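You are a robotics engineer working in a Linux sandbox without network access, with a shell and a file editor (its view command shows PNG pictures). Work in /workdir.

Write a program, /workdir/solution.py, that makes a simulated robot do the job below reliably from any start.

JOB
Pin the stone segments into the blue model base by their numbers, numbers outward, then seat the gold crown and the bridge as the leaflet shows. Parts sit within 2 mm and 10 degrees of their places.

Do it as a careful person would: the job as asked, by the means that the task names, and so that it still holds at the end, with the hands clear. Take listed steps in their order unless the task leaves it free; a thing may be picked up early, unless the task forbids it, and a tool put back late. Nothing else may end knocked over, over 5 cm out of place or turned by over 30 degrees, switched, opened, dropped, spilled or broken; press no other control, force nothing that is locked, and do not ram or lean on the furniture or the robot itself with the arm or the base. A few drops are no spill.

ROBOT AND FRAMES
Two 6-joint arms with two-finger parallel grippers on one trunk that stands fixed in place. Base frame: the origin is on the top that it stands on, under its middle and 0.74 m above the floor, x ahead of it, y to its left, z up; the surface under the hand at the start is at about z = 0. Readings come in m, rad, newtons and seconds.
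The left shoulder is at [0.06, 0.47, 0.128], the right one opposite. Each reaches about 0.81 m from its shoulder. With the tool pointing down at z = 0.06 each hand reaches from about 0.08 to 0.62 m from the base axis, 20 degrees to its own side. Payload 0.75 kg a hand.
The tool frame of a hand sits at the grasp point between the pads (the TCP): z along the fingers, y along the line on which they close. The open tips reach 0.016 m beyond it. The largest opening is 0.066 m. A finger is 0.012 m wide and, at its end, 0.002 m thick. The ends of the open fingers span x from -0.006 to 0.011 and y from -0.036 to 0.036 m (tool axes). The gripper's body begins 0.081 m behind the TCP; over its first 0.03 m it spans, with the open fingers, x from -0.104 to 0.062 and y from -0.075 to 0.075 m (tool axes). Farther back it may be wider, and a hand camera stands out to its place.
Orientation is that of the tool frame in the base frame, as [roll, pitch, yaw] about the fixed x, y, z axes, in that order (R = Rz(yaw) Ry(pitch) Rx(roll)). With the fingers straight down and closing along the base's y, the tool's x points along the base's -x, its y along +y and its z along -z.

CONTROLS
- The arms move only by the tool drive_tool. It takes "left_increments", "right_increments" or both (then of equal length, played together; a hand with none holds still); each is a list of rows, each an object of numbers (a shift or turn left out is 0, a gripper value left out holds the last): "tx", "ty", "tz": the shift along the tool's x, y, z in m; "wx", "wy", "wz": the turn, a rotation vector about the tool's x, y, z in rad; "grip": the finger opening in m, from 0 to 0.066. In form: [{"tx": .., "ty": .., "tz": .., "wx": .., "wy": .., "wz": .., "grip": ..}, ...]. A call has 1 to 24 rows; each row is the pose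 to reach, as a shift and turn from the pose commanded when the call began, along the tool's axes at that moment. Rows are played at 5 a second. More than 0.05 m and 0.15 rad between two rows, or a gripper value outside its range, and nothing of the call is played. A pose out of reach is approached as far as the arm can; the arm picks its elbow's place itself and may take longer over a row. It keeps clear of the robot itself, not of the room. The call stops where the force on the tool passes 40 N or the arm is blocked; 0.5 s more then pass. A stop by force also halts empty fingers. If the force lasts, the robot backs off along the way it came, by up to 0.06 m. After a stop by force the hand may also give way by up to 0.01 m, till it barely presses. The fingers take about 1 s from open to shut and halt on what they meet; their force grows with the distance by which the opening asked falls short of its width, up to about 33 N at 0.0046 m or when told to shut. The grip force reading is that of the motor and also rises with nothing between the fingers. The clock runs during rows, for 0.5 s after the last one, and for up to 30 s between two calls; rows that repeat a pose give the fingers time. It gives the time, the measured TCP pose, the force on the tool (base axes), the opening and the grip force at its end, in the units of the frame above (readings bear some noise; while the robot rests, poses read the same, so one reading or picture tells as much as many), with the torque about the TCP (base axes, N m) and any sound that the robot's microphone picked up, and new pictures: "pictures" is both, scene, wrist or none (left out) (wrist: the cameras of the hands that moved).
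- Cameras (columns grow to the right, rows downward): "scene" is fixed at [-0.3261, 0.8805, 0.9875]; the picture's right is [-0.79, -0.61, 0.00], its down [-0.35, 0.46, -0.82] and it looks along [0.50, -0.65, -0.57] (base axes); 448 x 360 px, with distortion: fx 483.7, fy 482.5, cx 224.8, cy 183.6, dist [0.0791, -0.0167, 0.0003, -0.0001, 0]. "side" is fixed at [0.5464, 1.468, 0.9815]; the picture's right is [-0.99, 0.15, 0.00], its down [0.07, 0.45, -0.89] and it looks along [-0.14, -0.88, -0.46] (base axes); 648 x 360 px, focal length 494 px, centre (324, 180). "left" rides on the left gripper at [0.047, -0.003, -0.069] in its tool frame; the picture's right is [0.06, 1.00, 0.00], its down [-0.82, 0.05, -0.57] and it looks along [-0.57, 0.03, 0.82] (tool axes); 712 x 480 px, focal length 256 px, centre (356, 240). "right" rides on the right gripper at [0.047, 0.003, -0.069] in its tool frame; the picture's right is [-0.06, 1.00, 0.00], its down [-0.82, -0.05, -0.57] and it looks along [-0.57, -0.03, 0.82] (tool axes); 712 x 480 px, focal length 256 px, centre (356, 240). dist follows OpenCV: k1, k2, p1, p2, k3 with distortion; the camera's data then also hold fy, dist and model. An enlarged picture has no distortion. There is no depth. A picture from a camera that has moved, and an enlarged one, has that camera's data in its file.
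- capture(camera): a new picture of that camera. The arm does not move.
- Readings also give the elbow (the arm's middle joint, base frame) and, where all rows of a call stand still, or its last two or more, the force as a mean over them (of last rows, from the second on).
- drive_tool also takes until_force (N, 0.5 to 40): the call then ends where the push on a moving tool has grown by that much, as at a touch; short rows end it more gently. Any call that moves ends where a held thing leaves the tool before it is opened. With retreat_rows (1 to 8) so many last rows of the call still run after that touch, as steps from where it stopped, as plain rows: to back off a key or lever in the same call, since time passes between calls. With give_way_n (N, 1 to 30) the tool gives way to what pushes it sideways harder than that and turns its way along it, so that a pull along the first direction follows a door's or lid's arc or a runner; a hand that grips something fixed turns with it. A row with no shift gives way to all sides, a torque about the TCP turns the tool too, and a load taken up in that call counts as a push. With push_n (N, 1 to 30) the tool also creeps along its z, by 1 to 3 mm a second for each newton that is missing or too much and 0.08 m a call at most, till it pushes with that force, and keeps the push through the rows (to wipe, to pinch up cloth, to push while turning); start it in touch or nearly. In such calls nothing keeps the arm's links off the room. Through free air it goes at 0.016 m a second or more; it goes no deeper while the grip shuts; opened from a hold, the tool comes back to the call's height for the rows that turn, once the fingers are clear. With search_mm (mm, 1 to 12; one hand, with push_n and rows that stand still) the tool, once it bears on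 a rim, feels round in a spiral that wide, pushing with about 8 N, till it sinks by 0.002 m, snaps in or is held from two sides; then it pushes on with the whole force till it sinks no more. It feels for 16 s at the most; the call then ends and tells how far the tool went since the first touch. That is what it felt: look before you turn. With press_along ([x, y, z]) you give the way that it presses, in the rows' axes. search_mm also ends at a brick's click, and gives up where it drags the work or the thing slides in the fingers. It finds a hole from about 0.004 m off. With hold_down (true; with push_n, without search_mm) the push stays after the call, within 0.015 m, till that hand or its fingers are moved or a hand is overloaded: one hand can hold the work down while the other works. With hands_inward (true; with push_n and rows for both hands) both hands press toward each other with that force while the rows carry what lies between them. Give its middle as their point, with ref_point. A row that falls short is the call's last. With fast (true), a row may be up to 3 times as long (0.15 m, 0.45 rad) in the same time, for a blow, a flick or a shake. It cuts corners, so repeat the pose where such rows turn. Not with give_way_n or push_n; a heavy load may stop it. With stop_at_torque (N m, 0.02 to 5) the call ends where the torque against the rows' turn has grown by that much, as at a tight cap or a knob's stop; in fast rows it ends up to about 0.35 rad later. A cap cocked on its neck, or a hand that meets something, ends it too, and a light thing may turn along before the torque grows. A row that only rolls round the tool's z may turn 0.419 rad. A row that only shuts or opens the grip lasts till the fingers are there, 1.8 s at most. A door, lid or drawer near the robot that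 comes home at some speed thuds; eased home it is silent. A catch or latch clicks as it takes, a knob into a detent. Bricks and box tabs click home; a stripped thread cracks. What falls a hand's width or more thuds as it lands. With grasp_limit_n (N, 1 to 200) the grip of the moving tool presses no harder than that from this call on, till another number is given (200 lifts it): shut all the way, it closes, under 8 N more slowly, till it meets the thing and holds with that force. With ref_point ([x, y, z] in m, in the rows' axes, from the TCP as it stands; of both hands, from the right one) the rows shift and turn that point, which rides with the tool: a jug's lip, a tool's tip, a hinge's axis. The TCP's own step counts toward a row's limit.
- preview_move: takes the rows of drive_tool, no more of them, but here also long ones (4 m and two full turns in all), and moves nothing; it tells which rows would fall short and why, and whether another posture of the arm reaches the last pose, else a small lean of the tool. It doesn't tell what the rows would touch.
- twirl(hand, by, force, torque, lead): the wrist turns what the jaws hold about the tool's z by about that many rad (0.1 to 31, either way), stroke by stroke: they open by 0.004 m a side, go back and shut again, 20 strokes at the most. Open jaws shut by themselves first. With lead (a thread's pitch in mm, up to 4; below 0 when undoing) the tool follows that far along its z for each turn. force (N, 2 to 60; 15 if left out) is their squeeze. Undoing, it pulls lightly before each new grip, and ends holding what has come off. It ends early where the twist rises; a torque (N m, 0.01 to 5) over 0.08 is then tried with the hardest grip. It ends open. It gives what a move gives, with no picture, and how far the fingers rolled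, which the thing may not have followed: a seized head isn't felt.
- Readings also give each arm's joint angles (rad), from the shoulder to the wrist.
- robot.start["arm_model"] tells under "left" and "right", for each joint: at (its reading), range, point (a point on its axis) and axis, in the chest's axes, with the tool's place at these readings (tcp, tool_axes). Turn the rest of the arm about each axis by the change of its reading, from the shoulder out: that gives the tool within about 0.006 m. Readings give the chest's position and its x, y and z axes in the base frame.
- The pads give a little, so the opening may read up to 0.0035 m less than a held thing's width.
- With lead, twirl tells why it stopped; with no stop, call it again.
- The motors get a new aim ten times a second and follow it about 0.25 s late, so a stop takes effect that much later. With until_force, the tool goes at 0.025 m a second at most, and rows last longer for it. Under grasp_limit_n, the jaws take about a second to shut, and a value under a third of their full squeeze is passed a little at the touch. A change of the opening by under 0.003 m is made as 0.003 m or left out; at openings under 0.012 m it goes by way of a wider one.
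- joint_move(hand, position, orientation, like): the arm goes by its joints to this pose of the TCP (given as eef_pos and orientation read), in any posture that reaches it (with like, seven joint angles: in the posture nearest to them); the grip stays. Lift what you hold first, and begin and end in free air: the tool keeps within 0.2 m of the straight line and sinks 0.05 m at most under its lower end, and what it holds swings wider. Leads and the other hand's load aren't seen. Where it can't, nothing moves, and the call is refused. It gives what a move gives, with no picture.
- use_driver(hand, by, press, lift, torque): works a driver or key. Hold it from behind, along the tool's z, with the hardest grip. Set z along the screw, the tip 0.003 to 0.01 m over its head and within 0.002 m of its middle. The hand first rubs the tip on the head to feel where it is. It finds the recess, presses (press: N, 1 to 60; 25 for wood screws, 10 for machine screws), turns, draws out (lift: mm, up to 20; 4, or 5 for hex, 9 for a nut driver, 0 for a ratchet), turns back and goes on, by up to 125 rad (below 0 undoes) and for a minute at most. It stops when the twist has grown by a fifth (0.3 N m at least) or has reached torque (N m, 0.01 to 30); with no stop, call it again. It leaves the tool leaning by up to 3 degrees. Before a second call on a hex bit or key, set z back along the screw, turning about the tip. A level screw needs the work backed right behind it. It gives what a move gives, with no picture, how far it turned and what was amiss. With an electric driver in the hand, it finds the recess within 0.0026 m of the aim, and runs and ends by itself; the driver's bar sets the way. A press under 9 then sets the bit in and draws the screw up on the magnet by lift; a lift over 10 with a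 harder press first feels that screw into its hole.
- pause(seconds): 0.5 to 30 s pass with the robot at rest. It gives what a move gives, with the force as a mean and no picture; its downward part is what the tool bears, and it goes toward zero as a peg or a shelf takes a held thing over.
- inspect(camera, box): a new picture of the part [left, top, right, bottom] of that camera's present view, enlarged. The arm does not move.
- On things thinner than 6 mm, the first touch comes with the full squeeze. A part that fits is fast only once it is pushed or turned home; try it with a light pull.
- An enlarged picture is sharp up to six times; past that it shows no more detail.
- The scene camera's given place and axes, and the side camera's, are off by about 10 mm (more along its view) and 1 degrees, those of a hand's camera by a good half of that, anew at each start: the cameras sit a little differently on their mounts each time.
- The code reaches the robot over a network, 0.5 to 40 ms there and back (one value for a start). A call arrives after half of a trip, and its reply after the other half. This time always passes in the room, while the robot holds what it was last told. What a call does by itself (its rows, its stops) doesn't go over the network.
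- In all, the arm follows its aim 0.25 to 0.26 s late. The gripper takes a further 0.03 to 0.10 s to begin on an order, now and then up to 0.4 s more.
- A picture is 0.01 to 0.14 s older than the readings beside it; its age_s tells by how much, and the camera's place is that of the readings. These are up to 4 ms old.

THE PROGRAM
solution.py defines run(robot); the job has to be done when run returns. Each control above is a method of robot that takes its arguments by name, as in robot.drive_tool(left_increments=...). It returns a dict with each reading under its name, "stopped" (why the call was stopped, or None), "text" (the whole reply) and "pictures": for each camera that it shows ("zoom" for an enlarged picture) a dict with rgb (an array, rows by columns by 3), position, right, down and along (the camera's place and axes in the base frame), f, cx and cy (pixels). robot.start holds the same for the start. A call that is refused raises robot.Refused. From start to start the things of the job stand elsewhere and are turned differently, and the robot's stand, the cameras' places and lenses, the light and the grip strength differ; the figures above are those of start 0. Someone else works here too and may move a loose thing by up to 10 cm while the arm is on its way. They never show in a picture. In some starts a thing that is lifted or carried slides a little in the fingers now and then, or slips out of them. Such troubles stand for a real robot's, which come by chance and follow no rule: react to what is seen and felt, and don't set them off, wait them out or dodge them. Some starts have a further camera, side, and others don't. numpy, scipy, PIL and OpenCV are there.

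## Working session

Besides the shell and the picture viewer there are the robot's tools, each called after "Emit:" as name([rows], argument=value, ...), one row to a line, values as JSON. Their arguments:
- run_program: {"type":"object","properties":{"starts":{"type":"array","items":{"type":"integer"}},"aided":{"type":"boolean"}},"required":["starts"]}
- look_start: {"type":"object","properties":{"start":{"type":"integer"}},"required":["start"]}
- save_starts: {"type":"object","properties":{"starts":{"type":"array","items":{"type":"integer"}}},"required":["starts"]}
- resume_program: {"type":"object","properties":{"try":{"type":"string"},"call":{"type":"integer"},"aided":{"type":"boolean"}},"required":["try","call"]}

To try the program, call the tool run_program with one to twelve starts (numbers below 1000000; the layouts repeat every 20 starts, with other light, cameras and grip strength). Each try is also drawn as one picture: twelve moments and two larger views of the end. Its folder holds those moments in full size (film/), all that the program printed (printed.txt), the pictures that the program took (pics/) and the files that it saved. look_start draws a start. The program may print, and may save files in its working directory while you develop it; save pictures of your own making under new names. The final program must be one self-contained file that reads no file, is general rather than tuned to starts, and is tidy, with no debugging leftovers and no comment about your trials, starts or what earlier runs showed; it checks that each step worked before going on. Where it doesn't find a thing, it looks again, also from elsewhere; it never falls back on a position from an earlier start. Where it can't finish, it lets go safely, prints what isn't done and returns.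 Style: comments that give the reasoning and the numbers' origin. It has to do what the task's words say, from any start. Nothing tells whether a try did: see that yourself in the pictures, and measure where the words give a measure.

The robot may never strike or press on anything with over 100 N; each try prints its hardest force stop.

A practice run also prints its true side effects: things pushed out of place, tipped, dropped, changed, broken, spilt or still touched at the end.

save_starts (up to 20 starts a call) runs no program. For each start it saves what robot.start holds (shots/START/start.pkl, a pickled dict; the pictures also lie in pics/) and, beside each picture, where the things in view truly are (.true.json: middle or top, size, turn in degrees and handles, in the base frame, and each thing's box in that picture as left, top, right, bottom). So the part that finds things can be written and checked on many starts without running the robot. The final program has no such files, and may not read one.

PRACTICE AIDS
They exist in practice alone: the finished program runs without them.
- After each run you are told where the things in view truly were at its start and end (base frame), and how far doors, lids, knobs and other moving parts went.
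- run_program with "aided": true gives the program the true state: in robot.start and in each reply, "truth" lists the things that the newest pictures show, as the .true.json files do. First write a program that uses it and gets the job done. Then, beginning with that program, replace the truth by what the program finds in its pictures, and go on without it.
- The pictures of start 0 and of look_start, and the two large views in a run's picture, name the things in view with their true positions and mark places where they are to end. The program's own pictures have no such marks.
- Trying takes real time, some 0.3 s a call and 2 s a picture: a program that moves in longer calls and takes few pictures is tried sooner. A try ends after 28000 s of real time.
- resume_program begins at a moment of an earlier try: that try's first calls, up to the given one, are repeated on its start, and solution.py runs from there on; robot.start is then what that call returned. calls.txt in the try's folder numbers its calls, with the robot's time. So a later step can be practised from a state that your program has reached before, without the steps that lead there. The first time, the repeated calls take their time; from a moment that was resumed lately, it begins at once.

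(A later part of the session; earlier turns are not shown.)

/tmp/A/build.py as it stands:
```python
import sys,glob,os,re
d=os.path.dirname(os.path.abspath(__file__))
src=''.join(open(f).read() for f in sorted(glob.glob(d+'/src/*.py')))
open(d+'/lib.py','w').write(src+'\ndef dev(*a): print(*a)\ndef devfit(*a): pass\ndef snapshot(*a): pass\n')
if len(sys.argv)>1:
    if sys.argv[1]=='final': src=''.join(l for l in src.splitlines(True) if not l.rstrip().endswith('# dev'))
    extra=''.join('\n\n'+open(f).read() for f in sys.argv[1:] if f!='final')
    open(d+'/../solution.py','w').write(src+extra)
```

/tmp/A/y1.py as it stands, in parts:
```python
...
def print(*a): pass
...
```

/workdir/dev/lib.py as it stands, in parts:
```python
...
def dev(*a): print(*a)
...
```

Emit:
run_program(starts=[67,87,76,72,62,69,71,73,78,64,66,75], aided=true)

```text
start 67: the program ran to its end; ended at 1135 s after 885 calls; force stops 0; side effects: none; picture: runs/038_start67/film.png
truly, at the start (base frame, m): blue model base middle [0.198, -0.199, 0.015], turned -13.0 degrees; molar segment middle [0.03, -0.309, 0.004], turned -71.0 degrees; crown die middle [0.301, -0.285, 0.005], turned -69.0 degrees; three-tooth segment middle [0.188, 0.1, 0.009], turned 50.0 degrees; left incisor segment middle [0.036, -0.192, 0.018], turned -7.0 degrees; right incisor segment middle [0.098, -0.216, 0.018], turned 168.0 degrees; canine segment middle [0.119, -0.34, 0.018], turned 40.0 degrees; premolar die middle [0.259, -0.001, 0.003], turned 90.0 degrees; gap segment middle [0.306, -0.351, 0.005], turned 133.0 degrees; bridge die middle [0.381, -0.111, 0.005], turned -178.0 degrees; gold crown middle [0.315, -0.053, 0.026], turned -95.0 degrees; porcelain bridge middle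 [0.311, -0.102, 0.026], turned -95.0 degrees; incisal pin middle [0.39, 0.512, 0.049], turned -90.0 degrees; post rack middle [0.389, 0.56, 0.012], turned -90.0 degrees; green upper model middle [0.293, 0.505, 0.014], turned -90.0 degrees; leaflet middle [0.558, 0.375, 0.133], turned -90.0 degrees
truly, at the end (base frame, m): blue model base middle [0.198, -0.199, 0.015], turned -13.0 degrees; molar segment middle [0.176, -0.177, 0.036], turned -99.0 degrees; crown die middle [0.175, -0.187, 0.035], turned -91.0 degrees; three-tooth segment middle [0.177, -0.204, 0.037], turned -76.0 degrees; left incisor segment middle [0.186, -0.218, 0.037], turned -34.0 degrees; right incisor segment middle [0.2, -0.222, 0.037], turned 6.0 degrees; canine segment middle [0.213, -0.216, 0.037], turned 44.0 degrees; premolar die middle [0.22, -0.207, 0.035], turned 57.0 degrees; gap segment middle [0.225, -0.199, 0.032], turned 66.0 degrees; bridge die middle [0.228, -0.19, 0.035], turned 73.0 degrees; gold crown middle [0.175, -0.187, 0.05], turned -90.0 degrees; porcelain bridge middle [0.224, -0.198, 0.05], turned 65.0 degrees; incisal pin middle [0.39, 0.512, 0.049], turned -90.0 degrees; post rack middle [0.389, 0.56, 0.012], turned -90.0 degrees; green upper model middle [0.293, 0.505, 0.014], turned -90.0 degrees; die rack middle [0.217, -0.394, 0.009], turned -91.0 degrees
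11 checked; 1 troubles

start 87: the program ran to its end; ended at 1190 s after 931 calls; force stops 0; side effects: none; picture: runs/038_start87/film.png
truly, at the start (base frame, m): blue model base middle [0.198, -0.199, 0.015], turned -13.0 degrees; molar segment middle [0.03, -0.309, 0.004], turned -71.0 degrees; crown die middle [0.301, -0.285, 0.005], turned -69.0 degrees; three-tooth segment middle [0.188, 0.1, 0.009], turned 50.0 degrees; left incisor segment middle [0.036, -0.192, 0.018], turned -7.0 degrees; right incisor segment middle [0.098, -0.216, 0.018], turned 168.0 degrees; canine segment middle [0.119, -0.34, 0.018], turned 40.0 degrees; premolar die middle [0.259, -0.001, 0.003], turned 90.0 degrees; gap segment middle [0.306, -0.351, 0.005], turned 133.0 degrees; bridge die middle [0.381, -0.111, 0.005], turned -178.0 degrees; porcelain bridge middle [0.311, -0.102, 0.026], turned -95.0 degrees; incisal pin middle [0.39, 0.512, 0.049], turned -90.0 degrees; leaflet middle [0.558, 0.375, 0.133], turned -90.0 degrees; post rack middle [0.389, 0.56, 0.012], turned -90.0 degrees; green upper model middle [0.293, 0.505, 0.014], turned -90.0 degrees; articulator frame middle [0.257, 0.375, 0.011], turned -90.0 degrees
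truly, at the end (base frame, m): blue model base middle [0.198, -0.198, 0.015], turned -13.0 degrees; molar segment middle [0.176, -0.177, 0.036], turned -99.0 degrees; crown die middle [0.175, -0.187, 0.035], turned -92.0 degrees; three-tooth segment middle [0.177, -0.203, 0.037], turned -76.0 degrees; left incisor segment middle [0.186, -0.218, 0.037], turned -35.0 degrees; right incisor segment middle [0.2, -0.221, 0.037], turned 6.0 degrees; canine segment middle [0.213, -0.216, 0.037], turned 46.0 degrees; premolar die middle [0.22, -0.207, 0.035], turned 57.0 degrees; gap segment middle [0.224, -0.199, 0.032], turned 66.0 degrees; bridge die middle [0.228, -0.189, 0.035], turned 72.0 degrees; gold crown middle [0.175, -0.187, 0.05], turned -93.0 degrees; porcelain bridge middle [0.224, -0.198, 0.05], turned 65.0 degrees; incisal pin middle [0.39, 0.512, 0.049], turned -90.0 degrees; die rack middle [0.218, -0.395, 0.009], turned -90.0 degrees; leaflet middle [0.523, -0.24, 0.133], turned -96.0 degrees; leaflet middle [0.558, 0.375, 0.133], turned -90.0 degrees
11 checked; 0 troubles

start 76: the program ran to its end; ended at 1104 s after 792 calls; force stops 0; side effects: none; picture: runs/038_start76/film.png
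truly, at the start (base frame, m): blue model base middle [0.293, -0.216, 0.015], turned 177.0 degrees; molar segment middle [0.193, -0.236, 0.004], turned -179.0 degrees; crown die middle [0.38, -0.399, 0.005], turned 3.0 degrees; three-tooth segment middle [0.147, 0.005, 0.018], turned -1.0 degrees; left incisor segment middle [0.12, -0.084, 0.018], turned 107.0 degrees; right incisor segment middle [0.094, -0.174, 0.018], turned 123.0 degrees; canine segment middle [0.267, -0.308, 0.018], turned 175.0 degrees; premolar die middle [0.399, -0.223, 0.003], turned 66.0 degrees; gap segment middle [0.147, -0.332, 0.005], turned 69.0 degrees; bridge die middle [0.274, 0.062, 0.005], turned -147.0 degrees; gold crown middle [0.355, 0.009, 0.026], turned -114.0 degrees; porcelain bridge middle [0.335, -0.036, 0.026], turned -114.0 degrees; incisal pin middle [0.39, 0.512, 0.049], turned -90.0 degrees; leaflet middle [0.558, 0.375, 0.133], turned -90.0 degrees; post rack middle [0.389, 0.56, 0.012], turned -90.0 degrees; green upper model middle [0.293, 0.505, 0.014], turned -90.0 degrees
truly, at the end (base frame, m): blue model base middle [0.293, -0.216, 0.015], turned 177.0 degrees; molar segment middle [0.318, -0.234, 0.036], turned 91.0 degrees; crown die middle [0.317, -0.223, 0.035], turned 98.0 degrees; three-tooth segment middle [0.313, -0.207, 0.037], turned 115.0 degrees; left incisor segment middle [0.302, -0.195, 0.037], turned 155.0 degrees; right incisor segment middle [0.287, -0.194, 0.037], turned -164.0 degrees; canine segment middle [0.276, -0.202, 0.037], turned -126.0 degrees; premolar die middle [0.27, -0.212, 0.035], turned -114.0 degrees; gap segment middle [0.267, -0.22, 0.032], turned -105.0 degrees; bridge die middle [0.266, -0.23, 0.035], turned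 -98.0 degrees; gold crown middle [0.318, -0.223, 0.05], turned 98.0 degrees; porcelain bridge middle [0.268, -0.222, 0.05], turned -104.0 degrees; incisal pin middle [0.39, 0.512, 0.049], turned -90.0 degrees; die rack middle [0.219, -0.395, 0.009], turned -90.0 degrees; leaflet middle [0.558, 0.375, 0.133], turned -90.0 degrees; post rack middle [0.389, 0.56, 0.012], turned -90.0 degrees
11 checked; 1 troubles

start 72: the program ran to its end; ended at 1014 s after 780 calls; force stops 0; side effects: none; picture: runs/038_start72/film.png
truly, at the start (base frame, m): blue model base middle [0.249, -0.21, 0.015], turned -90.0 degrees; molar segment middle [0.286, -0.294, 0.004], turned -100.0 degrees; crown die middle [0.297, -0.383, 0.005], turned 111.0 degrees; three-tooth segment middle [0.085, 0.014, 0.018], turned 45.0 degrees; left incisor segment middle [0.022, -0.173, 0.018], turned 82.0 degrees; right incisor segment middle [0.15, -0.296, 0.018], turned 165.0 degrees; canine segment middle [0.28, -0.331, 0.018], turned 104.0 degrees; premolar die middle [0.464, -0.093, 0.003], turned -175.0 degrees; gap segment middle [0.099, -0.306, 0.005], turned -26.0 degrees; bridge die middle [0.35, -0.247, 0.005], turned 26.0 degrees; porcelain bridge middle [0.321, -0.022, 0.026], turned -82.0 degrees; incisal pin middle [0.39, 0.512, 0.049], turned -90.0 degrees; leaflet middle [0.558, 0.375, 0.133], turned -90.0 degrees; leaflet middle [0.516, -0.348, 0.133], turned -92.0 degrees; post rack middle [0.389, 0.56, 0.012], turned -90.0 degrees; green upper model middle [0.293, 0.505, 0.014], turned -90.0 degrees
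truly, at the end (base frame, m): blue model base middle [0.188, -0.19, 0.015], turned -87.0 degrees; molar segment middle [0.203, -0.162, 0.036], turned -174.0 degrees; crown die middle [0.193, -0.164, 0.035], turned -166.0 degrees; three-tooth segment middle [0.177, -0.171, 0.037], turned -150.0 degrees; left incisor segment middle [0.166, -0.183, 0.037], turned -109.0 degrees; right incisor segment middle [0.167, -0.198, 0.037], turned -67.0 degrees; canine segment middle [0.176, -0.208, 0.037], turned -30.0 degrees; premolar die middle [0.186, -0.213, 0.035], turned -16.0 degrees; gap segment middle [0.195, -0.214, 0.032], turned -8.0 degrees; bridge die middle [0.205, -0.216, 0.035], turned -1.0 degrees; gold crown middle [0.193, -0.164, 0.05], turned -167.0 degrees; porcelain bridge middle [0.196, -0.215, 0.05], turned -8.0 degrees; die rack middle [0.219, -0.396, 0.009], turned -90.0 degrees; incisal pin middle [0.39, 0.512, 0.049], turned -90.0 degrees; leaflet middle [0.516, -0.348, 0.133], turned -92.0 degrees; leaflet middle [0.558, 0.375, 0.133], turned -90.0 degrees
11 checked; 1 troubles

start 62: the program ran to its end; ended at 1104 s after 810 calls; force stops 0; side effects: none; picture: runs/038_start62/film.png
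truly, at the start (base frame, m): blue model base middle [0.317, -0.273, 0.015], turned -98.0 degrees; molar segment middle [0.196, -0.326, 0.004], turned 171.0 degrees; crown die middle [0.341, -0.399, 0.005], turned 41.0 degrees; three-tooth segment middle [0.292, -0.012, 0.011], turned -63.0 degrees; left incisor segment middle [0.205, -0.291, 0.018], turned -55.0 degrees; right incisor segment middle [0.138, -0.275, 0.018], turned -175.0 degrees; canine segment middle [0.39, -0.398, 0.018], turned -146.0 degrees; premolar die middle [0.085, -0.111, 0.003], turned 60.0 degrees; gap segment middle [0.081, -0.34, 0.005], turned 79.0 degrees; bridge die middle [0.224, -0.206, 0.005], turned 164.0 degrees; gold crown middle [0.338, -0.033, 0.026], turned -79.0 degrees; porcelain bridge middle [0.348, -0.081, 0.026], turned -79.0 degrees; incisal pin middle [0.44, 0.462, 0.049], turned -90.0 degrees; green upper model middle [0.343, 0.455, 0.014], turned -90.0 degrees; post rack middle [0.439, 0.51, 0.012], turned -90.0 degrees; white mounting plate middle [0.349, 0.55, 0.015], turned -90.0 degrees
truly, at the end (base frame, m): blue model base middle [0.317, -0.273, 0.015], turned -98.0 degrees; molar segment middle [0.336, -0.249, 0.036], turned 176.0 degrees; crown die middle [0.326, -0.249, 0.035], turned -177.0 degrees; three-tooth segment middle [0.31, -0.252, 0.037], turned -161.0 degrees; left incisor segment middle [0.296, -0.263, 0.037], turned -120.0 degrees; right incisor segment middle [0.294, -0.277, 0.037], turned -78.0 degrees; canine segment middle [0.301, -0.289, 0.037], turned -41.0 degrees; premolar die middle [0.31, -0.295, 0.035], turned -28.0 degrees; gap segment middle [0.318, -0.299, 0.032], turned -19.0 degrees; bridge die middle [0.328, -0.301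, 0.035], turned -13.0 degrees; gold crown middle [0.326, -0.249, 0.05], turned -177.0 degrees; porcelain bridge middle [0.32, -0.299, 0.05], turned -19.0 degrees; incisal pin middle [0.44, 0.462, 0.049], turned -90.0 degrees; green upper model middle [0.343, 0.455, 0.014], turned -90.0 degrees; post rack middle [0.439, 0.51, 0.012], turned -90.0 degrees; white mounting plate middle [0.349, 0.55, 0.015], turned -90.0 degrees
11 checked; 0 troubles

start 69: the program ran to its end; ended at 963 s after 722 calls; force stops 0; side effects: none; picture: runs/038_start69/film.png
truly, at the start (base frame, m): blue model base middle [0.301, -0.218, 0.015], turned -88.0 degrees; molar segment middle [0.427, -0.362, 0.004], turned 9.0 degrees; crown die middle [0.197, -0.211, 0.005], turned 87.0 degrees; three-tooth segment middle [0.312, -0.081, 0.018], turned 117.0 degrees; left incisor segment middle [0.195, -0.046, 0.018], turned -167.0 degrees; right incisor segment middle [0.223, -0.305, 0.018], turned -177.0 degrees; canine segment middle [0.395, -0.284, 0.018], turned -26.0 degrees; premolar die middle [0.37, -0.13, 0.003], turned -82.0 degrees; gap segment middle [0.182, -0.413, 0.005], turned -151.0 degrees; bridge die middle [0.403, -0.216, 0.005], turned -40.0 degrees; gold crown middle [0.404, -0.002, 0.026], turned -108.0 degrees; porcelain bridge middle [0.389, -0.049, 0.026], turned -108.0 degrees; incisal pin middle [0.44, 0.512, 0.049], turned -90.0 degrees; green upper model middle [0.343, 0.505, 0.014], turned -90.0 degrees; post rack middle [0.439, 0.56, 0.012], turned -90.0 degrees; die rack middle [0.269, -0.395, 0.009], turned -90.0 degrees
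truly, at the end (base frame, m): blue model base middle [0.301, -0.218, 0.015], turned -88.0 degrees; molar segment middle [0.316, -0.191, 0.036], turned -174.0 degrees; crown die middle [0.306, -0.192, 0.035], turned -167.0 degrees; three-tooth segment middle [0.29, -0.199, 0.037], turned -151.0 degrees; left incisor segment middle [0.279, -0.211, 0.037], turned -109.0 degrees; right incisor segment middle [0.279, -0.226, 0.037], turned -69.0 degrees; canine segment middle [0.288, -0.236, 0.037], turned -31.0 degrees; premolar die middle [0.299, -0.241, 0.035], turned -18.0 degrees; gap segment middle [0.307, -0.243, 0.032], turned -9.0 degrees; bridge die middle [0.317, -0.244, 0.035], turned -2.0 degrees; gold crown middle [0.306, -0.192, 0.05], turned -167.0 degrees; porcelain bridge middle [0.309, -0.243, 0.05], turned -9.0 degrees; incisal pin middle [0.44, 0.512, 0.049], turned -90.0 degrees; die rack middle [0.267, -0.395, 0.009], turned -88.0 degrees; green upper model middle [0.343, 0.505, 0.014], turned -90.0 degrees; post rack middle [0.439, 0.56, 0.012], turned -90.0 degrees
11 checked; 0 troubles

start 71: the program ran to its end; ended at 1245 s after 1271 calls; force stops 0; side effects: none; picture: runs/038_start71/film.png
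truly, at the start (base frame, m): blue model base middle [0.327, -0.259, 0.015], turned -65.0 degrees; molar segment middle [0.193, -0.436, 0.004], turned 151.0 degrees; crown die middle [0.359, -0.436, 0.005], turned -86.0 degrees; three-tooth segment middle [0.199, -0.095, 0.018], turned -108.0 degrees; left incisor segment middle [0.156, -0.2, 0.018], turned -78.0 degrees; right incisor segment middle [0.152, -0.345, 0.018], turned 37.0 degrees; canine segment middle [0.218, -0.392, 0.018], turned -87.0 degrees; premolar die middle [0.212, -0.189, 0.003], turned 12.0 degrees; gap segment middle [0.107, -0.325, 0.005], turned 68.0 degrees; bridge die middle [0.156, -0.018, 0.005], turned -43.0 degrees; gold crown middle [0.404, -0.041, 0.026], turned -68.0 degrees; porcelain bridge middle [0.422, -0.087, 0.026], turned -68.0 degrees; incisal pin middle [0.44, 0.462, 0.049], turned -90.0 degrees; green upper model middle [0.343, 0.455, 0.014], turned -90.0 degrees; post rack middle [0.439, 0.51, 0.012], turned -90.0 degrees; white mounting plate middle [0.349, 0.55, 0.015], turned -90.0 degrees
truly, at the end (base frame, m): blue model base middle [0.327, -0.259, 0.015], turned -65.0 degrees; molar segment middle [0.33, -0.228, 0.036], turned -151.0 degrees; crown die middle [0.321, -0.234, 0.035], turned -144.0 degrees; three-tooth segment middle [0.31, -0.246, 0.037], turned -129.0 degrees; left incisor segment middle [0.304, -0.262, 0.037], turned -87.0 degrees; right incisor segment middle [0.309, -0.275, 0.037], turned -45.0 degrees; canine segment middle [0.322, -0.281, 0.037], turned -8.0 degrees; premolar die middle [0.334, -0.282, 0.035], turned 5.0 degrees; gap segment middle [0.342, -0.28, 0.032], turned 14.0 degrees; bridge die middle [0.352, -0.277,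 0.035], turned 21.0 degrees; gold crown middle [0.321, -0.234, 0.05], turned -144.0 degrees; porcelain bridge middle [0.344, -0.279, 0.05], turned 14.0 degrees; incisal pin middle [0.44, 0.462, 0.049], turned -90.0 degrees; green upper model middle [0.343, 0.455, 0.014], turned -90.0 degrees; post rack middle [0.439, 0.51, 0.012], turned -90.0 degrees; white mounting plate middle [0.349, 0.55, 0.015], turned -90.0 degrees
11 checked; 2 troubles

start 73: the program ran to its end; ended at 994 s after 739 calls; force stops 0; side effects: none; picture: runs/038_start73/film.png
truly, at the start (base frame, m): blue model base middle [0.265, -0.248, 0.015], turned 96.0 degrees; molar segment middle [0.14, -0.339, 0.004], turned 31.0 degrees; crown die middle [0.249, -0.578, 0.005], turned -167.0 degrees; three-tooth segment middle [0.179, -0.02, 0.018], turned -83.0 degrees; left incisor segment middle [0.151, -0.168, 0.018], turned -88.0 degrees; right incisor segment middle [0.342, -0.391, 0.018], turned -171.0 degrees; canine segment middle [0.366, -0.436, 0.018], turned -62.0 degrees; premolar die middle [0.378, 0.016, 0.003], turned 124.0 degrees; gap segment middle [0.277, -0.543, 0.005], turned 78.0 degrees; bridge die middle [0.104, -0.062, 0.005], turned -76.0 degrees; gold crown middle [0.358, -0.066, 0.026], turned -113.0 degrees; porcelain bridge middle [0.339, -0.112, 0.026], turned -113.0 degrees; incisal pin middle [0.44, 0.462, 0.049], turned -90.0 degrees; green upper model middle [0.343, 0.455, 0.014], turned -90.0 degrees; post rack middle [0.439, 0.51, 0.012], turned -90.0 degrees; white mounting plate middle [0.349, 0.55, 0.015], turned -90.0 degrees
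truly, at the end (base frame, m): blue model base middle [0.265, -0.248, 0.015], turned 96.0 degrees; molar segment middle [0.252, -0.276, 0.036], turned 10.0 degrees; crown die middle [0.262, -0.274, 0.035], turned 17.0 degrees; three-tooth segment middle [0.277, -0.267, 0.037], turned 34.0 degrees; left incisor segment middle [0.288, -0.253, 0.037], turned 74.0 degrees; right incisor segment middle [0.287, -0.239, 0.037], turned 116.0 degrees; canine segment middle [0.277, -0.229, 0.037], turned 153.0 degrees; premolar die middle [0.266, -0.225, 0.035], turned 166.0 degrees; gap segment middle [0.257, -0.224, 0.032], turned 176.0 degrees; bridge die middle [0.247, -0.223, 0.035], turned -178.0 degrees; gold crown middle [0.262, -0.274, 0.05], turned 17.0 degrees; porcelain bridge middle [0.256, -0.224, 0.05], turned 174.0 degrees; incisal pin middle [0.44, 0.462, 0.049], turned -90.0 degrees; green upper model middle [0.343, 0.455, 0.014], turned -90.0 degrees; post rack middle [0.439, 0.51, 0.012], turned -90.0 degrees; white mounting plate middle [0.349, 0.55, 0.015], turned -90.0 degrees
11 checked; 0 troubles

start 78: the program ran to its end; ended at 1295 s after 966 calls; force stops 0; side effects: none; picture: runs/038_start78/film.png
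truly, at the start (base frame, m): blue model base middle [0.31, -0.197, 0.015], turned -81.0 degrees; molar segment middle [0.208, -0.271, 0.004], turned -8.0 degrees; crown die middle [0.404, -0.492, 0.005], turned 171.0 degrees; three-tooth segment middle [0.22, 0.018, 0.018], turned -155.0 degrees; left incisor segment middle [0.169, -0.196, 0.018], turned 109.0 degrees; right incisor segment middle [0.415, -0.278, 0.018], turned -124.0 degrees; canine segment middle [0.408, -0.341, 0.018], turned 125.0 degrees; premolar die middle [0.216, -0.183, 0.003], turned -49.0 degrees; gap segment middle [0.194, -0.361, 0.005], turned -22.0 degrees; bridge die middle [0.231, 0.106, 0.008], turned 77.0 degrees; porcelain bridge middle [0.368, -0.035, 0.026], turned -72.0 degrees; incisal pin middle [0.44, 0.512, 0.049], turned -90.0 degrees; green upper model middle [0.343, 0.505, 0.014], turned -90.0 degrees; die rack middle [0.269, -0.395, 0.009], turned -90.0 degrees; post rack middle [0.439, 0.56, 0.012], turned -90.0 degrees; articulator frame middle [0.307, 0.375, 0.011], turned -90.0 degrees
truly, at the end (base frame, m): blue model base middle [0.31, -0.197, 0.015], turned -81.0 degrees; molar segment middle [0.322, -0.168, 0.036], turned -167.0 degrees; crown die middle [0.312, -0.171, 0.035], turned -160.0 degrees; three-tooth segment middle [0.298, -0.18, 0.037], turned -144.0 degrees; left incisor segment middle [0.288, -0.193, 0.037], turned -103.0 degrees; right incisor segment middle [0.29, -0.207, 0.037], turned -61.0 degrees; canine segment middle [0.3, -0.217, 0.037], turned -24.0 degrees; premolar die middle [0.311, -0.221, 0.035], turned -11.0 degrees; gap segment middle [0.319, -0.221, 0.032], turned -2.0 degrees; bridge die middle [0.33, -0.221, 0.035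], turned 5.0 degrees; gold crown middle [0.312, -0.171, 0.05], turned -160.0 degrees; porcelain bridge middle [0.321, -0.221, 0.05], turned -2.0 degrees; die rack middle [0.269, -0.395, 0.009], turned -90.0 degrees; incisal pin middle [0.44, 0.512, 0.049], turned -90.0 degrees; green upper model middle [0.343, 0.505, 0.014], turned -90.0 degrees; post rack middle [0.439, 0.56, 0.012], turned -90.0 degrees
11 checked; 4 troubles

start 64: the program ran to its end; ended at 999 s after 748 calls; force stops 0; side effects: none; picture: runs/038_start64/film.png
truly, at the start (base frame, m): blue model base middle [0.278, -0.217, 0.015], turned -96.0 degrees; molar segment middle [0.146, -0.235, 0.004], turned -152.0 degrees; crown die middle [0.152, -0.336, 0.005], turned -94.0 degrees; three-tooth segment middle [0.145, -0.022, 0.018], turned 87.0 degrees; left incisor segment middle [0.17, -0.177, 0.018], turned 61.0 degrees; right incisor segment middle [0.274, -0.342, 0.018], turned 174.0 degrees; canine segment middle [0.311, -0.392, 0.018], turned 115.0 degrees; premolar die middle [0.393, -0.126, 0.003], turned -68.0 degrees; gap segment middle [0.186, -0.385, 0.005], turned 90.0 degrees; bridge die middle [0.386, -0.18, 0.005], turned -80.0 degrees; gold crown middle [0.309, -0.017, 0.026], turned -90.0 degrees; porcelain bridge middle [0.31, -0.066, 0.026], turned -90.0 degrees; incisal pin middle [0.39, 0.512, 0.049], turned -90.0 degrees; leaflet middle [0.558, 0.375, 0.133], turned -90.0 degrees; die rack middle [0.219, -0.395, 0.009], turned -90.0 degrees; post rack middle [0.389, 0.56, 0.012], turned -90.0 degrees
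truly, at the end (base frame, m): blue model base middle [0.278, -0.217, 0.015], turned -96.0 degrees; molar segment middle [0.297, -0.193, 0.036], turned 177.0 degrees; crown die middle [0.286, -0.193, 0.035], turned -175.0 degrees; three-tooth segment middle [0.27, -0.197, 0.037], turned -161.0 degrees; left incisor segment middle [0.258, -0.207, 0.037], turned -119.0 degrees; right incisor segment middle [0.255, -0.222, 0.037], turned -77.0 degrees; canine segment middle [0.263, -0.233, 0.037], turned -39.0 degrees; premolar die middle [0.272, -0.24, 0.035], turned -26.0 degrees; gap segment middle [0.28, -0.243, 0.032], turned -18.0 degrees; bridge die middle [0.29, -0.246, 0.035], turned -11.0 degrees; gold crown middle [0.286, -0.193, 0.05], turned -175.0 degrees; porcelain bridge middle [0.282, -0.243, 0.05], turned -18.0 degrees; incisal pin middle [0.39, 0.512, 0.049], turned -90.0 degrees; die rack middle [0.219, -0.395, 0.009], turned -90.0 degrees; leaflet middle [0.558, 0.375, 0.133], turned -90.0 degrees; leaflet middle [0.546, -0.322, 0.133], turned -90.0 degrees
11 checked; 0 troubles

start 66: the program ran to its end; ended at 1088 s after 803 calls; force stops 0; side effects: none; picture: runs/038_start66/film.png
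truly, at the start (base frame, m): blue model base middle [0.321, -0.204, 0.015], turned -87.0 degrees; molar segment middle [0.392, -0.385, 0.004], turned 115.0 degrees; crown die middle [0.218, -0.26, 0.005], turned -140.0 degrees; three-tooth segment middle [0.162, -0.076, 0.018], turned -131.0 degrees; left incisor segment middle [0.129, -0.252, 0.018], turned -48.0 degrees; right incisor segment middle [0.105, -0.321, 0.018], turned 142.0 degrees; canine segment middle [0.441, -0.428, 0.018], turned 101.0 degrees; premolar die middle [0.381, -0.056, 0.003], turned 80.0 degrees; gap segment middle [0.333, -0.31, 0.005], turned -109.0 degrees; bridge die middle [0.347, -0.009, 0.005], turned -15.0 degrees; gold crown middle [0.439, -0.108, 0.026], turned -90.0 degrees; porcelain bridge middle [0.44, -0.158, 0.026], turned -90.0 degrees; incisal pin middle [0.44, 0.512, 0.049], turned -90.0 degrees; green upper model middle [0.343, 0.505, 0.014], turned -90.0 degrees; die rack middle [0.269, -0.395, 0.009], turned -90.0 degrees; post rack middle [0.439, 0.56, 0.012], turned -90.0 degrees
truly, at the end (base frame, m): blue model base middle [0.321, -0.204, 0.015], turned -87.0 degrees; molar segment middle [0.335, -0.176, 0.036], turned -173.0 degrees; crown die middle [0.325, -0.178, 0.035], turned -167.0 degrees; three-tooth segment middle [0.31, -0.185, 0.037], turned -146.0 degrees; left incisor segment middle [0.299, -0.198, 0.037], turned -109.0 degrees; right incisor segment middle [0.299, -0.212, 0.037], turned -67.0 degrees; canine segment middle [0.308, -0.223, 0.037], turned -31.0 degrees; premolar die middle [0.319, -0.227, 0.035], turned -16.0 degrees; gap segment middle [0.328, -0.229, 0.032], turned -8.0 degrees; bridge die middle [0.338, -0.23, 0.035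], turned -1.0 degrees; gold crown middle [0.325, -0.178, 0.05], turned -167.0 degrees; porcelain bridge middle [0.329, -0.229, 0.05], turned -8.0 degrees; incisal pin middle [0.44, 0.512, 0.049], turned -90.0 degrees; die rack middle [0.267, -0.396, 0.009], turned -90.0 degrees; green upper model middle [0.343, 0.505, 0.014], turned -90.0 degrees; crown stand middle [0.44, -0.137, 0.013], turned -89.0 degrees
11 checked; 2 troubles

start 75: the program ran to its end; ended at 969 s after 749 calls; force stops 0; side effects: none; picture: runs/038_start75/film.png
truly, at the start (base frame, m): blue model base middle [0.232, -0.218, 0.015], turned 180.0 degrees; molar segment middle [0.145, -0.32, 0.004], turned 96.0 degrees; crown die middle [0.064, -0.221, 0.005], turned 4.0 degrees; three-tooth segment middle [0.113, 0.053, 0.018], turned -38.0 degrees; left incisor segment middle [0.297, 0.005, 0.018], turned 124.0 degrees; right incisor segment middle [0.303, -0.33, 0.018], turned -145.0 degrees; canine segment middle [0.285, -0.466, 0.018], turned -148.0 degrees; premolar die middle [0.129, -0.155, 0.003], turned 4.0 degrees; bridge die middle [0.347, 0.0, 0.005], turned -166.0 degrees; gold crown middle [0.327, -0.066, 0.026], turned -65.0 degrees; porcelain bridge middle [0.348, -0.11, 0.026], turned -65.0 degrees; incisal pin middle [0.39, 0.512, 0.049], turned -90.0 degrees; leaflet middle [0.558, 0.375, 0.133], turned -90.0 degrees; post rack middle [0.389, 0.56, 0.012], turned -90.0 degrees; green upper model middle [0.293, 0.505, 0.014], turned -90.0 degrees; die rack middle [0.219, -0.395, 0.009], turned -90.0 degrees
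truly, at the end (base frame, m): blue model base middle [0.232, -0.218, 0.015], turned 180.0 degrees; molar segment middle [0.258, -0.234, 0.036], turned 94.0 degrees; crown die middle [0.257, -0.224, 0.035], turned 101.0 degrees; three-tooth segment middle [0.251, -0.208, 0.037], turned 117.0 degrees; left incisor segment middle [0.24, -0.196, 0.037], turned 158.0 degrees; right incisor segment middle [0.225, -0.196, 0.037], turned -160.0 degrees; canine segment middle [0.214, -0.204, 0.037], turned -125.0 degrees; premolar die middle [0.209, -0.215, 0.035], turned -110.0 degrees; gap segment middle [0.206, -0.223, 0.032], turned -102.0 degrees; bridge die middle [0.205, -0.233, 0.035], turned -94.0 degrees; gold crown middle [0.257, -0.224, 0.05], turned 101.0 degrees; porcelain bridge middle [0.207, -0.224, 0.05], turned -100.0 degrees; incisal pin middle [0.39, 0.512, 0.049], turned -90.0 degrees; die rack middle [0.219, -0.395, 0.009], turned -90.0 degrees; crown stand middle [0.338, -0.091, 0.013], turned -66.0 degrees; leaflet middle [0.558, 0.375, 0.133], turned -90.0 degrees
11 checked; 1 troubles
```

```bash
cd /workdir/dev; for s in 67 76 72 71 78 66 75; do echo "--- $s"; grep -E -B4 "TROUBLE" ../runs/038_start$s/dev.txt | cut -c1-170; done; grep -c NOWAY ../runs/038_start*/dev.txt
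```

```text
--- 67
 804 1054s p205     fit base m0.81 n1613 (0.1 -0.1 -0.2 | 0.1 0.0 -0.0)
 805 1054s p206     fit bridge m0.92 n93 (-0.2 0.0 0.5 | 0.0 -1.1 0.2)
 807 1057s p206   over [-2.4  0.3  8.9]
 808 1059s p206   in [-2.9 -0.8  4.4] [-0.3, 0.3, 7.6]
 809 1060s p206 TROUBLE it does not go in
--- 76
 123  241s p36  view 5 [0.92 0.84] 766 999 True
 123  241s p36 ['1', '3', '4', '5', '6', '7', '8', '9', 'bridge', 'crown']
 123  241s p36 == 1
 123  241s p36 SNAP install 1
 123  241s p36 TROUBLE there is no way to take it to its place
--- 72
 130  226s p35  grip 15.1 of 16.2 19.5
 132  228s p36     fit 1 m0.93 n136 (0.5 -0.1 -0.1 | -0.1 -0.2 0.4)
 137  236s p37     fit 1 m0.96 n136 (0.0 0.0 0.4 | 0.1 0.9 -0.2)
 138  236s p38     fit base m0.19 n294 (-2.6 -6.6 1.7 | -0.0 0.0 -0.9)
 138  236s p38 TROUBLE something is no longer in its place
--- 71
 235  255s p36 PREVIEW right hand would fall short: row 23, 24 (row 23: the arm would meet the robot's body; short by 0.009 m and 0.0 rad; no clear posture reaches the la
 236  255s p36 PREVIEW right hand would fall short: row 14, 15 (row 14: the arm would meet the robot's body; short by 0.009 m and 0.0 rad; no clear posture reaches the la
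 237  255s p36 PREVIEW right hand would fall short: row 23, 24 (row 23: the arm would meet the robot's body; short by 0.008 m and 0.0 rad; no clear posture reaches the la
 241  261s p36 STOP [ 0.55 -0.17  2.59 -0.24  1.09 -0.28] [ 0.54 -0.22  2.56 -0.23  1.18 -0.3 ] ["right hand out of reach, approached as far as the arm can: row 2 (row 2:
 241  261s p36 TROUBLE a row fell short
--
 462  343s p43 PREVIEW right hand would fall short: row 23, 24 (row 23: the arm would meet the robot's body; short by 0.014 m and 0.0 rad; no clear posture reaches the la
 463  343s p43 PREVIEW right hand would fall short: row 15, 16, 17 (row 15: the arm would meet the robot's body; short by 0.005 m and 0.0 rad; no clear posture reaches th
 464  343s p43 PREVIEW right hand would fall short: row 22, 23, 24 (row 22: the arm would meet the robot's body; short by 0.006 m and 0.0 rad; no clear posture reaches th
 468  348s p43 STOP [ 0.51 -0.15  2.57 -0.2   1.1  -0.22] [ 0.51 -0.19  2.56 -0.19  1.16 -0.22] ["right hand out of reach, approached as far as the arm can: row 2 (row 2:
 468  348s p43 TROUBLE a row fell short
--- 78
 422  611s p111     fit rack1 m0.99 n238 (-0.3 0.1 0.1 | -0.0 -0.1 0.1)
 423  611s p112     fit 7 m0.89 n159 (0.0 -0.0 0.2 | -0.1 -0.1 -0.0)
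 425  614s p112   over [ 2.7 -0.  12.9]
 426  615s p112   in [ 1.9  0.1 10.9] [0.8, 1.0, 6.8]
 427  616s p112 TROUBLE it does not go in
--
 491  694s p126     fit rack1 m0.93 n339 (0.2 -0.0 -0.1 | -0.0 -0.1 0.1)
 492  694s p127     fit 7 m0.97 n151 (0.2 0.0 0.2 | 0.1 -2.4 -0.2)
 496  700s p127   over [ 0.6 -0.1 12.9]
 497  701s p127   in [ 1.6 -0.3 10.7] [-1.6, -0.2, 7.8]
 498  702s p127 TROUBLE it does not go in
 499  704s p127 SNAP trouble
 514  720s p132     fit base m0.95 n1035 (-1.1 0.3 -0.3 | 0.1 -0.2 0.1)
 514  720s p132 survey 2 1 0 4 3 -0.582
 514  720s p132 ['1', '2', '3', '4', '5', '6', '8', '9', 'bridge', 'crown']
 521  740s p132 TROUBLE it has been set down for a new grip
--
 731 1010s p186     fit 9 m0.94 n245 (-0.1 -0.3 0.2 | 0.2 0.1 -0.4)
 734 1014s p186  grip 15.1 of 16.2 18.9
 736 1016s p187     fit 9 m0.85 n172 (0.6 -0.3 -0.2 | -0.1 -0.2 0.0)
 739 1021s p187 STOP [ 0.76  0.09  2.31 -0.53  1.43 -0.51] [ 0.76  0.02  2.27 -0.52  1.52 -0.57] ["right joints allow a turn about the tool's z of: [3.491, -2.443]", 'sto
 739 1021s p187 TROUBLE stopped in row 22 (right hand): the held thing left the tool; the commanded pose is now the measured one
--- 66
 386  578s p100     fit 6 m0.99 n168 (0.1 -0.2 -0.0 | -1.0 -0.2 -0.1)
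 386  578s p100   check 6 m0.99 (0.1 -0.2 -0.0 | -1.0 -0.2 -0.1) 0.94
 386  578s p100 == 7
 386  578s p100 SNAP install 7
 386  578s p100 TROUBLE it has not been found
--
 734 1018s p197   check 3 m0.68 (-0.2 0.1 0.2 | 0.5 -0.6 0.9) 0.89
 737 1024s p198     fit base m0.87 n1359 (0.6 0.3 -0.2 | 0.3 -0.0 -0.0)
 738 1024s p199     fit 3 m0.65 n169 (-0.2 0.2 0.1 | 0.8 0.0 2.6)
 738 1024s p199   check 3 m0.65 (-0.2 0.2 0.1 | 0.8 0.0 2.6) 0.9
 738 1024s p199 TROUBLE something is no longer in its place
--- 75
 403  556s p106     fit 6 m1.00 n167 (-0.0 -0.3 -0.1 | -1.1 -0.4 -0.3)
 403  556s p106   check 6 m1.00 (-0.0 -0.3 -0.1 | -1.1 -0.4 -0.3) 0.93
 403  556s p106 == 7
 403  556s p106 SNAP install 7
 403  556s p106 TROUBLE it has not been found
../runs/038_start62/dev.txt:0
../runs/038_start64/dev.txt:0
../runs/038_start66/dev.txt:0
../runs/038_start67/dev.txt:1
../runs/038_start69/dev.txt:0
../runs/038_start71/dev.txt:0
../runs/038_start72/dev.txt:0
../runs/038_start73/dev.txt:0
../runs/038_start75/dev.txt:0
../runs/038_start76/dev.txt:0
../runs/038_start78/dev.txt:0
../runs/038_start87/dev.txt:2
```

```bash
cd /workdir/dev; awk '/== bridge/{f=1} f' ../runs/038_start67/dev.txt | grep -v "fit base" | cut -c1-130 | head -75
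```

```text
 742  977s p194 == bridge
 742  977s p194 SNAP install bridge
 744  977s p194  plan bridge cost 0.7 tilt 0 w 11 to base
 749  986s p195     fit bridge m0.96 n163 (-0.5 0.3 -0.1 | 0.0 -2.5 0.6)
 752  991s p195  grip 9.1 of 10.6 20.4
 754  993s p196     fit bridge m0.91 n98 (-0.1 0.0 -0.3 | 0.1 0.4 0.4)
 759 1000s p197     fit bridge m0.91 n96 (-0.1 0.0 -0.1 | 0.1 0.0 -0.2)
 761 1002s p198 SNAP insert bridge
 763 1002s p200     fit bridge m0.93 n96 (0.0 0.0 0.0 | 0.2 -0.2 -0.1)
 766 1006s p200   over [0.1 0.1 9.6]
 767 1008s p200   in [-0.6  0.8  4.8] [-0.4, -0.9, 5.9]
 770 1012s p200   over [-0.1 -0.2  9.4]
 771 1014s p200   in [0.  0.1 4.9] [-0.4, 0.1, 5.2]
 775 1019s p200   over [0.9 0.5 9.1]
 776 1020s p200   in [0.6 0.  4.8] [0.8, 0.0, 6.7]
 779 1022s p202     fit bridge m0.90 n95 (0.0 0.0 0.1 | 0.0 -1.1 -0.0)
 780 1024s p202   over [-1.  -0.4  8.9]
 781 1025s p202   in [-1.6  0.   4.8] [0.2, 0.6, 9.0]
 783 1028s p202   over [1.8 0.7 9.1]
 784 1030s p202   in [-0.5  0.6  4.6] [1.2, 1.2, 8.8]
 786 1032s p202   over [1.4 0.6 9.5]
 787 1034s p202   in [ 0.6 -0.6  4.8] [0.2, 1.0, 7.3]
 790 1036s p204     fit bridge m0.90 n95 (0.0 0.0 0.1 | 0.3 -0.7 0.0)
 793 1040s p204   over [ 1.7 -0.6  8.8]
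 794 1041s p204   in [ 0.6 -0.1  4.4] [2.0, 2.3, 8.8]
 797 1046s p204   over [2.1 0.1 9.2]
 798 1047s p204   in [ 2.1 -0.   4.6] [0.5, 0.9, 4.4]
 801 1051s p204   over [1.5 0.2 9.5]
 802 1053s p204   in [ 1.2 -0.9  3.7] [0.4, 0.7, 6.5]
 805 1054s p206     fit bridge m0.92 n93 (-0.2 0.0 0.5 | 0.0 -1.1 0.2)
 807 1057s p206   over [-2.4  0.3  8.9]
 808 1059s p206   in [-2.9 -0.8  4.4] [-0.3, 0.3, 7.6]
 809 1060s p206 TROUBLE it does not go in
 809 1060s p206 SNAP trouble
 824 1074s p211 survey 2 1 0 3 3 -0.578
 824 1074s p211 ['1', '2', '3', '4', '5', '6', '7', '8', '9', 'crown']
 824 1074s p211 == bridge
 824 1074s p211 SNAP install bridge
 825 1074s p211  plan bridge cost 1.8 tilt 5 w 10 to base
 828 1078s p212     fit bridge m0.89 n92 (-0.0 0.0 -0.0 | 0.0 -0.4 0.0)
 830 1080s p213 SNAP insert bridge
 832 1080s p215     fit bridge m0.90 n92 (0.2 -0.0 0.2 | -0.1 -0.8 0.2)
 833 1082s p215   over [0.2 0.1 8.9]
 834 1083s p215   in [-1.2  0.5  4.3] [0.4, 2.6, 5.0]
 837 1088s p215   over [-0.2 -0.2  8.8]
 838 1089s p215   in [ 1.  -0.1  0.3] [0.4, 2.6, 0.6]
 839 1090s p215   down [ 0.6 -0.2  0.5] [-0.1, 0.6, 0.3]
 840 1090s p216     fit bridge m0.89 n80 (0.1 -0.0 0.1 | -0.1 -0.2 0.2)
 840 1090s p216   seen [ 0.7 -0.2  0.6]
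 847 1099s p218     fit bridge m0.83 n144 (0.2 -0.1 0.0 | -0.7 -0.2 -0.2)
 847 1099s p218   check bridge m0.83 (0.2 -0.1 0.0 | -0.7 -0.2 -0.2) None
 847 1099s p218 == final
 847 1099s p218 SNAP final
 852 1106s p220     fit 1 m0.95 n165 (0.4 0.5 0.5 | -1.6 0.2 0.5)
 852 1106s p220   check 1 m0.95 (0.4 0.5 0.5 | -1.6 0.2 0.5) 0.94
 854 1106s p222     fit 2 m0.93 n94 (-0.2 0.4 0.6 | -0.3 0.6 0.7)
 854 1106s p222   check 2 m0.93 (-0.2 0.4 0.6 | -0.3 0.6 0.7) 0.91
 856 1106s p224     fit crown m0.97 n40 (0.0 0.1 -0.0 | -0.6 -0.6 0.2)
 856 1106s p224   check crown m0.97 (0.0 0.1 -0.0 | -0.6 -0.6 0.2) None
 860 1111s p226     fit 3 m0.97 n214 (-0.2 -0.3 -0.2 | -0.6 -0.4 1.0)
 860 1111s p226   check 3 m0.97 (-0.2 -0.3 -0.2 | -0.6 -0.4 1.0) 0.92
 864 1114s p228     fit 4 m0.97 n180 (0.1 -0.4 0.5 | -1.3 0.0 1.5)
 864 1114s p228   check 4 m0.97 (0.1 -0.4 0.5 | -1.3 0.0 1.5) 0.94
 868 1118s p230     fit 5 m0.91 n180 (0.2 -0.1 0.4 | -2.0 0.2 -0.1)
 868 1118s p230   check 5 m0.91 (0.2 -0.1 0.4 | -2.0 0.2 -0.1) 0.92
 872 1123s p232     fit 6 m0.97 n166 (-0.0 0.0 0.3 | -1.1 -0.3 -0.1)
 872 1123s p232   check 6 m0.97 (-0.0 0.0 0.3 | -1.1 -0.3 -0.1) 0.92
 874 1123s p234     fit 7 m0.87 n78 (0.0 0.1 0.2 | 0.0 0.2 0.3)
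 874 1123s p234   check 7 m0.87 (0.0 0.1 0.2 | 0.0 0.2 0.3) 0.95
 876 1123s p236     fit 8 m0.95 n74 (-0.3 0.4 0.6 | -1.2 0.7 0.3)
 876 1123s p236   check 8 m0.95 (-0.3 0.4 0.6 | -1.2 0.7 0.3) 0.89
 880 1127s p238     fit 9 m0.94 n84 (0.0 -0.0 -0.1 | 0.1 -0.3 -0.1)
 880 1127s p238   check 9 m0.94 (0.0 -0.0 -0.1 | 0.1 -0.3 -0.1) 0.9
 882 1127s p240     fit bridge m0.88 n138 (0.2 -0.2 -0.0 | -1.1 -0.2 0.1)
 882 1127s p240   check bridge m0.88 (0.2 -0.2 -0.0 | -1.1 -0.2 0.1) None
```

```bash
cd /workdir/dev; python3 - <<'E'
import glob,re,collections
# attempts per insertion, by part and holder
st=collections.defaultdict(list)
for f in sorted(glob.glob('/workdir/runs/0[23][0-9]_start*/dev.txt')):
    n=int(f.split('/')[-2][:3])
    if n<29 or n in (35,36,37): continue
    to=None; cur=None; k=0
    for l in open(f):
        m=re.search(r' plan (\w+) .* to (\w+)',l)
        if m: to=m.group(2)
        m=re.search(r'SNAP insert (\w+)',l)
        if m or 'check' in l or 'left' in l or 'TROUBLE' in l:
            if cur: st[cur].append(k if 'does not go in' not in l else 99)
            cur=(m.group(1),to) if m else None; k=0
        if '   in [' in l: k+=1
for k in sorted(st):
    v=st[k]; print(k,len(v),'first %.2f'%(sum(x==1 for x in v)/len(v)),'>4: %d'%sum(x>4 for x in v),'fail',sum(x==99 for x in v))
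E
```

```text
('1', 'base') 41 first 0.80 >4: 0 fail 0
('1', 'rack') 1 first 1.00 >4: 0 fail 0
('2', 'base') 43 first 0.77 >4: 0 fail 0
('2', 'rack') 42 first 0.83 >4: 2 fail 0
('3', 'base') 42 first 0.76 >4: 0 fail 0
('3', 'rack') 4 first 1.00 >4: 0 fail 0
('4', 'base') 41 first 0.90 >4: 0 fail 0
('4', 'rack') 1 first 1.00 >4: 0 fail 0
('5', 'base') 41 first 0.95 >4: 0 fail 0
('5', 'rack') 1 first 1.00 >4: 0 fail 0
('6', 'base') 41 first 0.93 >4: 0 fail 0
('6', 'rack') 6 first 1.00 >4: 0 fail 0
('7', 'base') 42 first 0.98 >4: 0 fail 0
('7', 'rack') 48 first 0.75 >4: 2 fail 2
('8', 'base') 41 first 0.90 >4: 0 fail 0
('8', 'rack') 41 first 0.73 >4: 0 fail 0
('9', 'base') 43 first 0.91 >4: 1 fail 0
('9', 'rack') 47 first 0.64 >4: 0 fail 0
('bridge', 'base') 44 first 0.70 >4: 5 fail 2
('crown', 'base') 41 first 0.80 >4: 0 fail 0
```

```bash
cd /workdir/dev; sed -n 1,60p ../runs/038_start76/dev.txt | cut -c1-150 | grep -v "fit base"; cat src/a_header.py; python3 build.py final; grep -nE "#.*\b(run|runs|start|starts|trial|tried|earlier|test|debug|TODO)\b" ../solution.py
```

```text
   1    1s p-1 AIM [-0. -4.  0. -0. -0. -0.] None
  27   29s p8 calibrated [1.1 1.1 1.1 1.2 0.6 0.6]
  45   46s p14 survey 2 2 11 6 3 -0.587
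  48   50s p15 stand 0.69 [430, -259] [('crown', np.float64(0.86), 52), ('bridge', np.float64(0.92), 241)]
  51   56s p16  view 9 [0.99] 381 1 False
  55   67s p17  view 7 [0.94 0.01] -197 38 False
  59   90s p18  view 7 [0.98] 391 0 False
  63  101s p19  view 7 [0.98 0.87] 765 999 True
  67  110s p20  view 6 [0.99] 297 96 False
  71  120s p21  view 6 [0.99 0.85] 750 999 True
  75  127s p22  view 8 [0.99] 321 3 False
  78  135s p23  view 8 [0.97 0.96] 668 115 False
  81  141s p24  view 1 [0.96] 486 4 False
  84  150s p25  view 1 [0.96 0.96] 952 90 True
  87  155s p26  view 1 [0.88] 514 4 False
  91  166s p27  view 1 [0.89 0.96] 932 100 False
  94  172s p28  view 2 [0.95] 437 1 False
  97  180s p29  view 9 [0.94 0.97] 857 2 False
 101  189s p30  view 9 [0.94 0.97 0.92] 1241 999 True
 105  197s p31  view 3 [0.83] 416 999 False
 108  206s p32  view 3 [0.83 0.97] 1092 999 True
 111  211s p33  view 4 [0.93] 306 1 False
 115  222s p34  view 4 [0.93 0.96] 825 999 True
 119  229s p35  view 5 [0.92] 288 5 False
 123  241s p36  view 5 [0.92 0.84] 766 999 True
 123  241s p36 ['1', '3', '4', '5', '6', '7', '8', '9', 'bridge', 'crown']
 123  241s p36 == 1
 123  241s p36 SNAP install 1
 123  241s p36 TROUBLE there is no way to take it to its place
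 124  251s p36 SNAP trouble
 140  269s p41 survey 2 2 2 3 3 -0.587
 143  275s p42  view 2 [0.99] 386 1 False
 146  280s p43  view 2 [0.98 0.97] 839 110 False
 149  285s p44  view 1 [0.89] 395 1 False
 153  294s p45  view 1 [0.9  0.94] 741 103 False
 153  294s p45 ['1', '2', '3', '4', '5', '6', '7', '8', '9', 'bridge', 'crown']
 153  294s p45 == 1
 153  294s p45 SNAP install 1
 155  294s p45  plan 1 cost 1.1 tilt 54 w 16 to base
 160  302s p46     fit 1 m0.96 n218 (-0.3 0.0 -0.0 | -0.3 -0.6 -0.3)
 165  310s p46  grip 15.0 of 16.2 19.0
 167  312s p47     fit 1 m0.88 n163 (0.4 -0.2 -0.4 | 0.1 -0.2 0.4)
 172  320s p48     fit 1 m0.97 n164 (-1.0 -0.0 0.3 | 0.0 0.8 0.3)
 174  322s p49 SNAP insert 1
 176  322s p51     fit 1 m0.97 n163 (-0.0 -0.0 -0.1 | 0.0 -0.1 0.1)
 180  328s p51   over [-0.2  0.5 12.9]
 181  329s p51   in [-0.4  0.9  9.4] [-1.3, 0.5, 0.1]
 182  330s p51   down [-0.8  0.5  7. ] [-1.9, -1.1, 5.2]
 183  330s p52     fit 1 m0.95 n145 (0.0 -0.0 -0.0 | -0.2 -0.3 0.1)
 183  330s p52   seen [-0.7  0.5  6.9]
 184  332s p52   over [ 0.2  0.2 12.4]
 185  333s p52   in [0.3 0.1 9. ] [-2.2, 2.1, 0.2]
 186  335s p52   down [-0. -0.  4.] [-0.3, 0.3, 0.3]
 187  335s p53     fit 1 m0.96 n144 (0.0 0.0 0.1 | -0.1 0.0 -0.0)
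 187  335s p53   seen [ 0.  -0.1  4. ]
"""Builds the dental die model with the right arm and its hand camera."""
from contextlib import suppress
from copy import copy
from dataclasses import dataclass, field
from functools import cached_property, lru_cache
from itertools import chain, islice, product

import cv2
import numpy as np
from scipy.optimize import least_squares
from scipy.spatial import ConvexHull
from scipy.spatial.transform import Rotation

MM = 0.001
DEG = np.pi / 180
88:# The right arm's kinematics (lengths and ranges as in robot.start["arm_model"])
930:            # The first aim only takes up the slack, so that all joints then start together.
1215:    # The camera may sit a centimetre off, so the search starts where the fingers cover most that is dark.
2630:        # A later step may have upset an earlier one.
```

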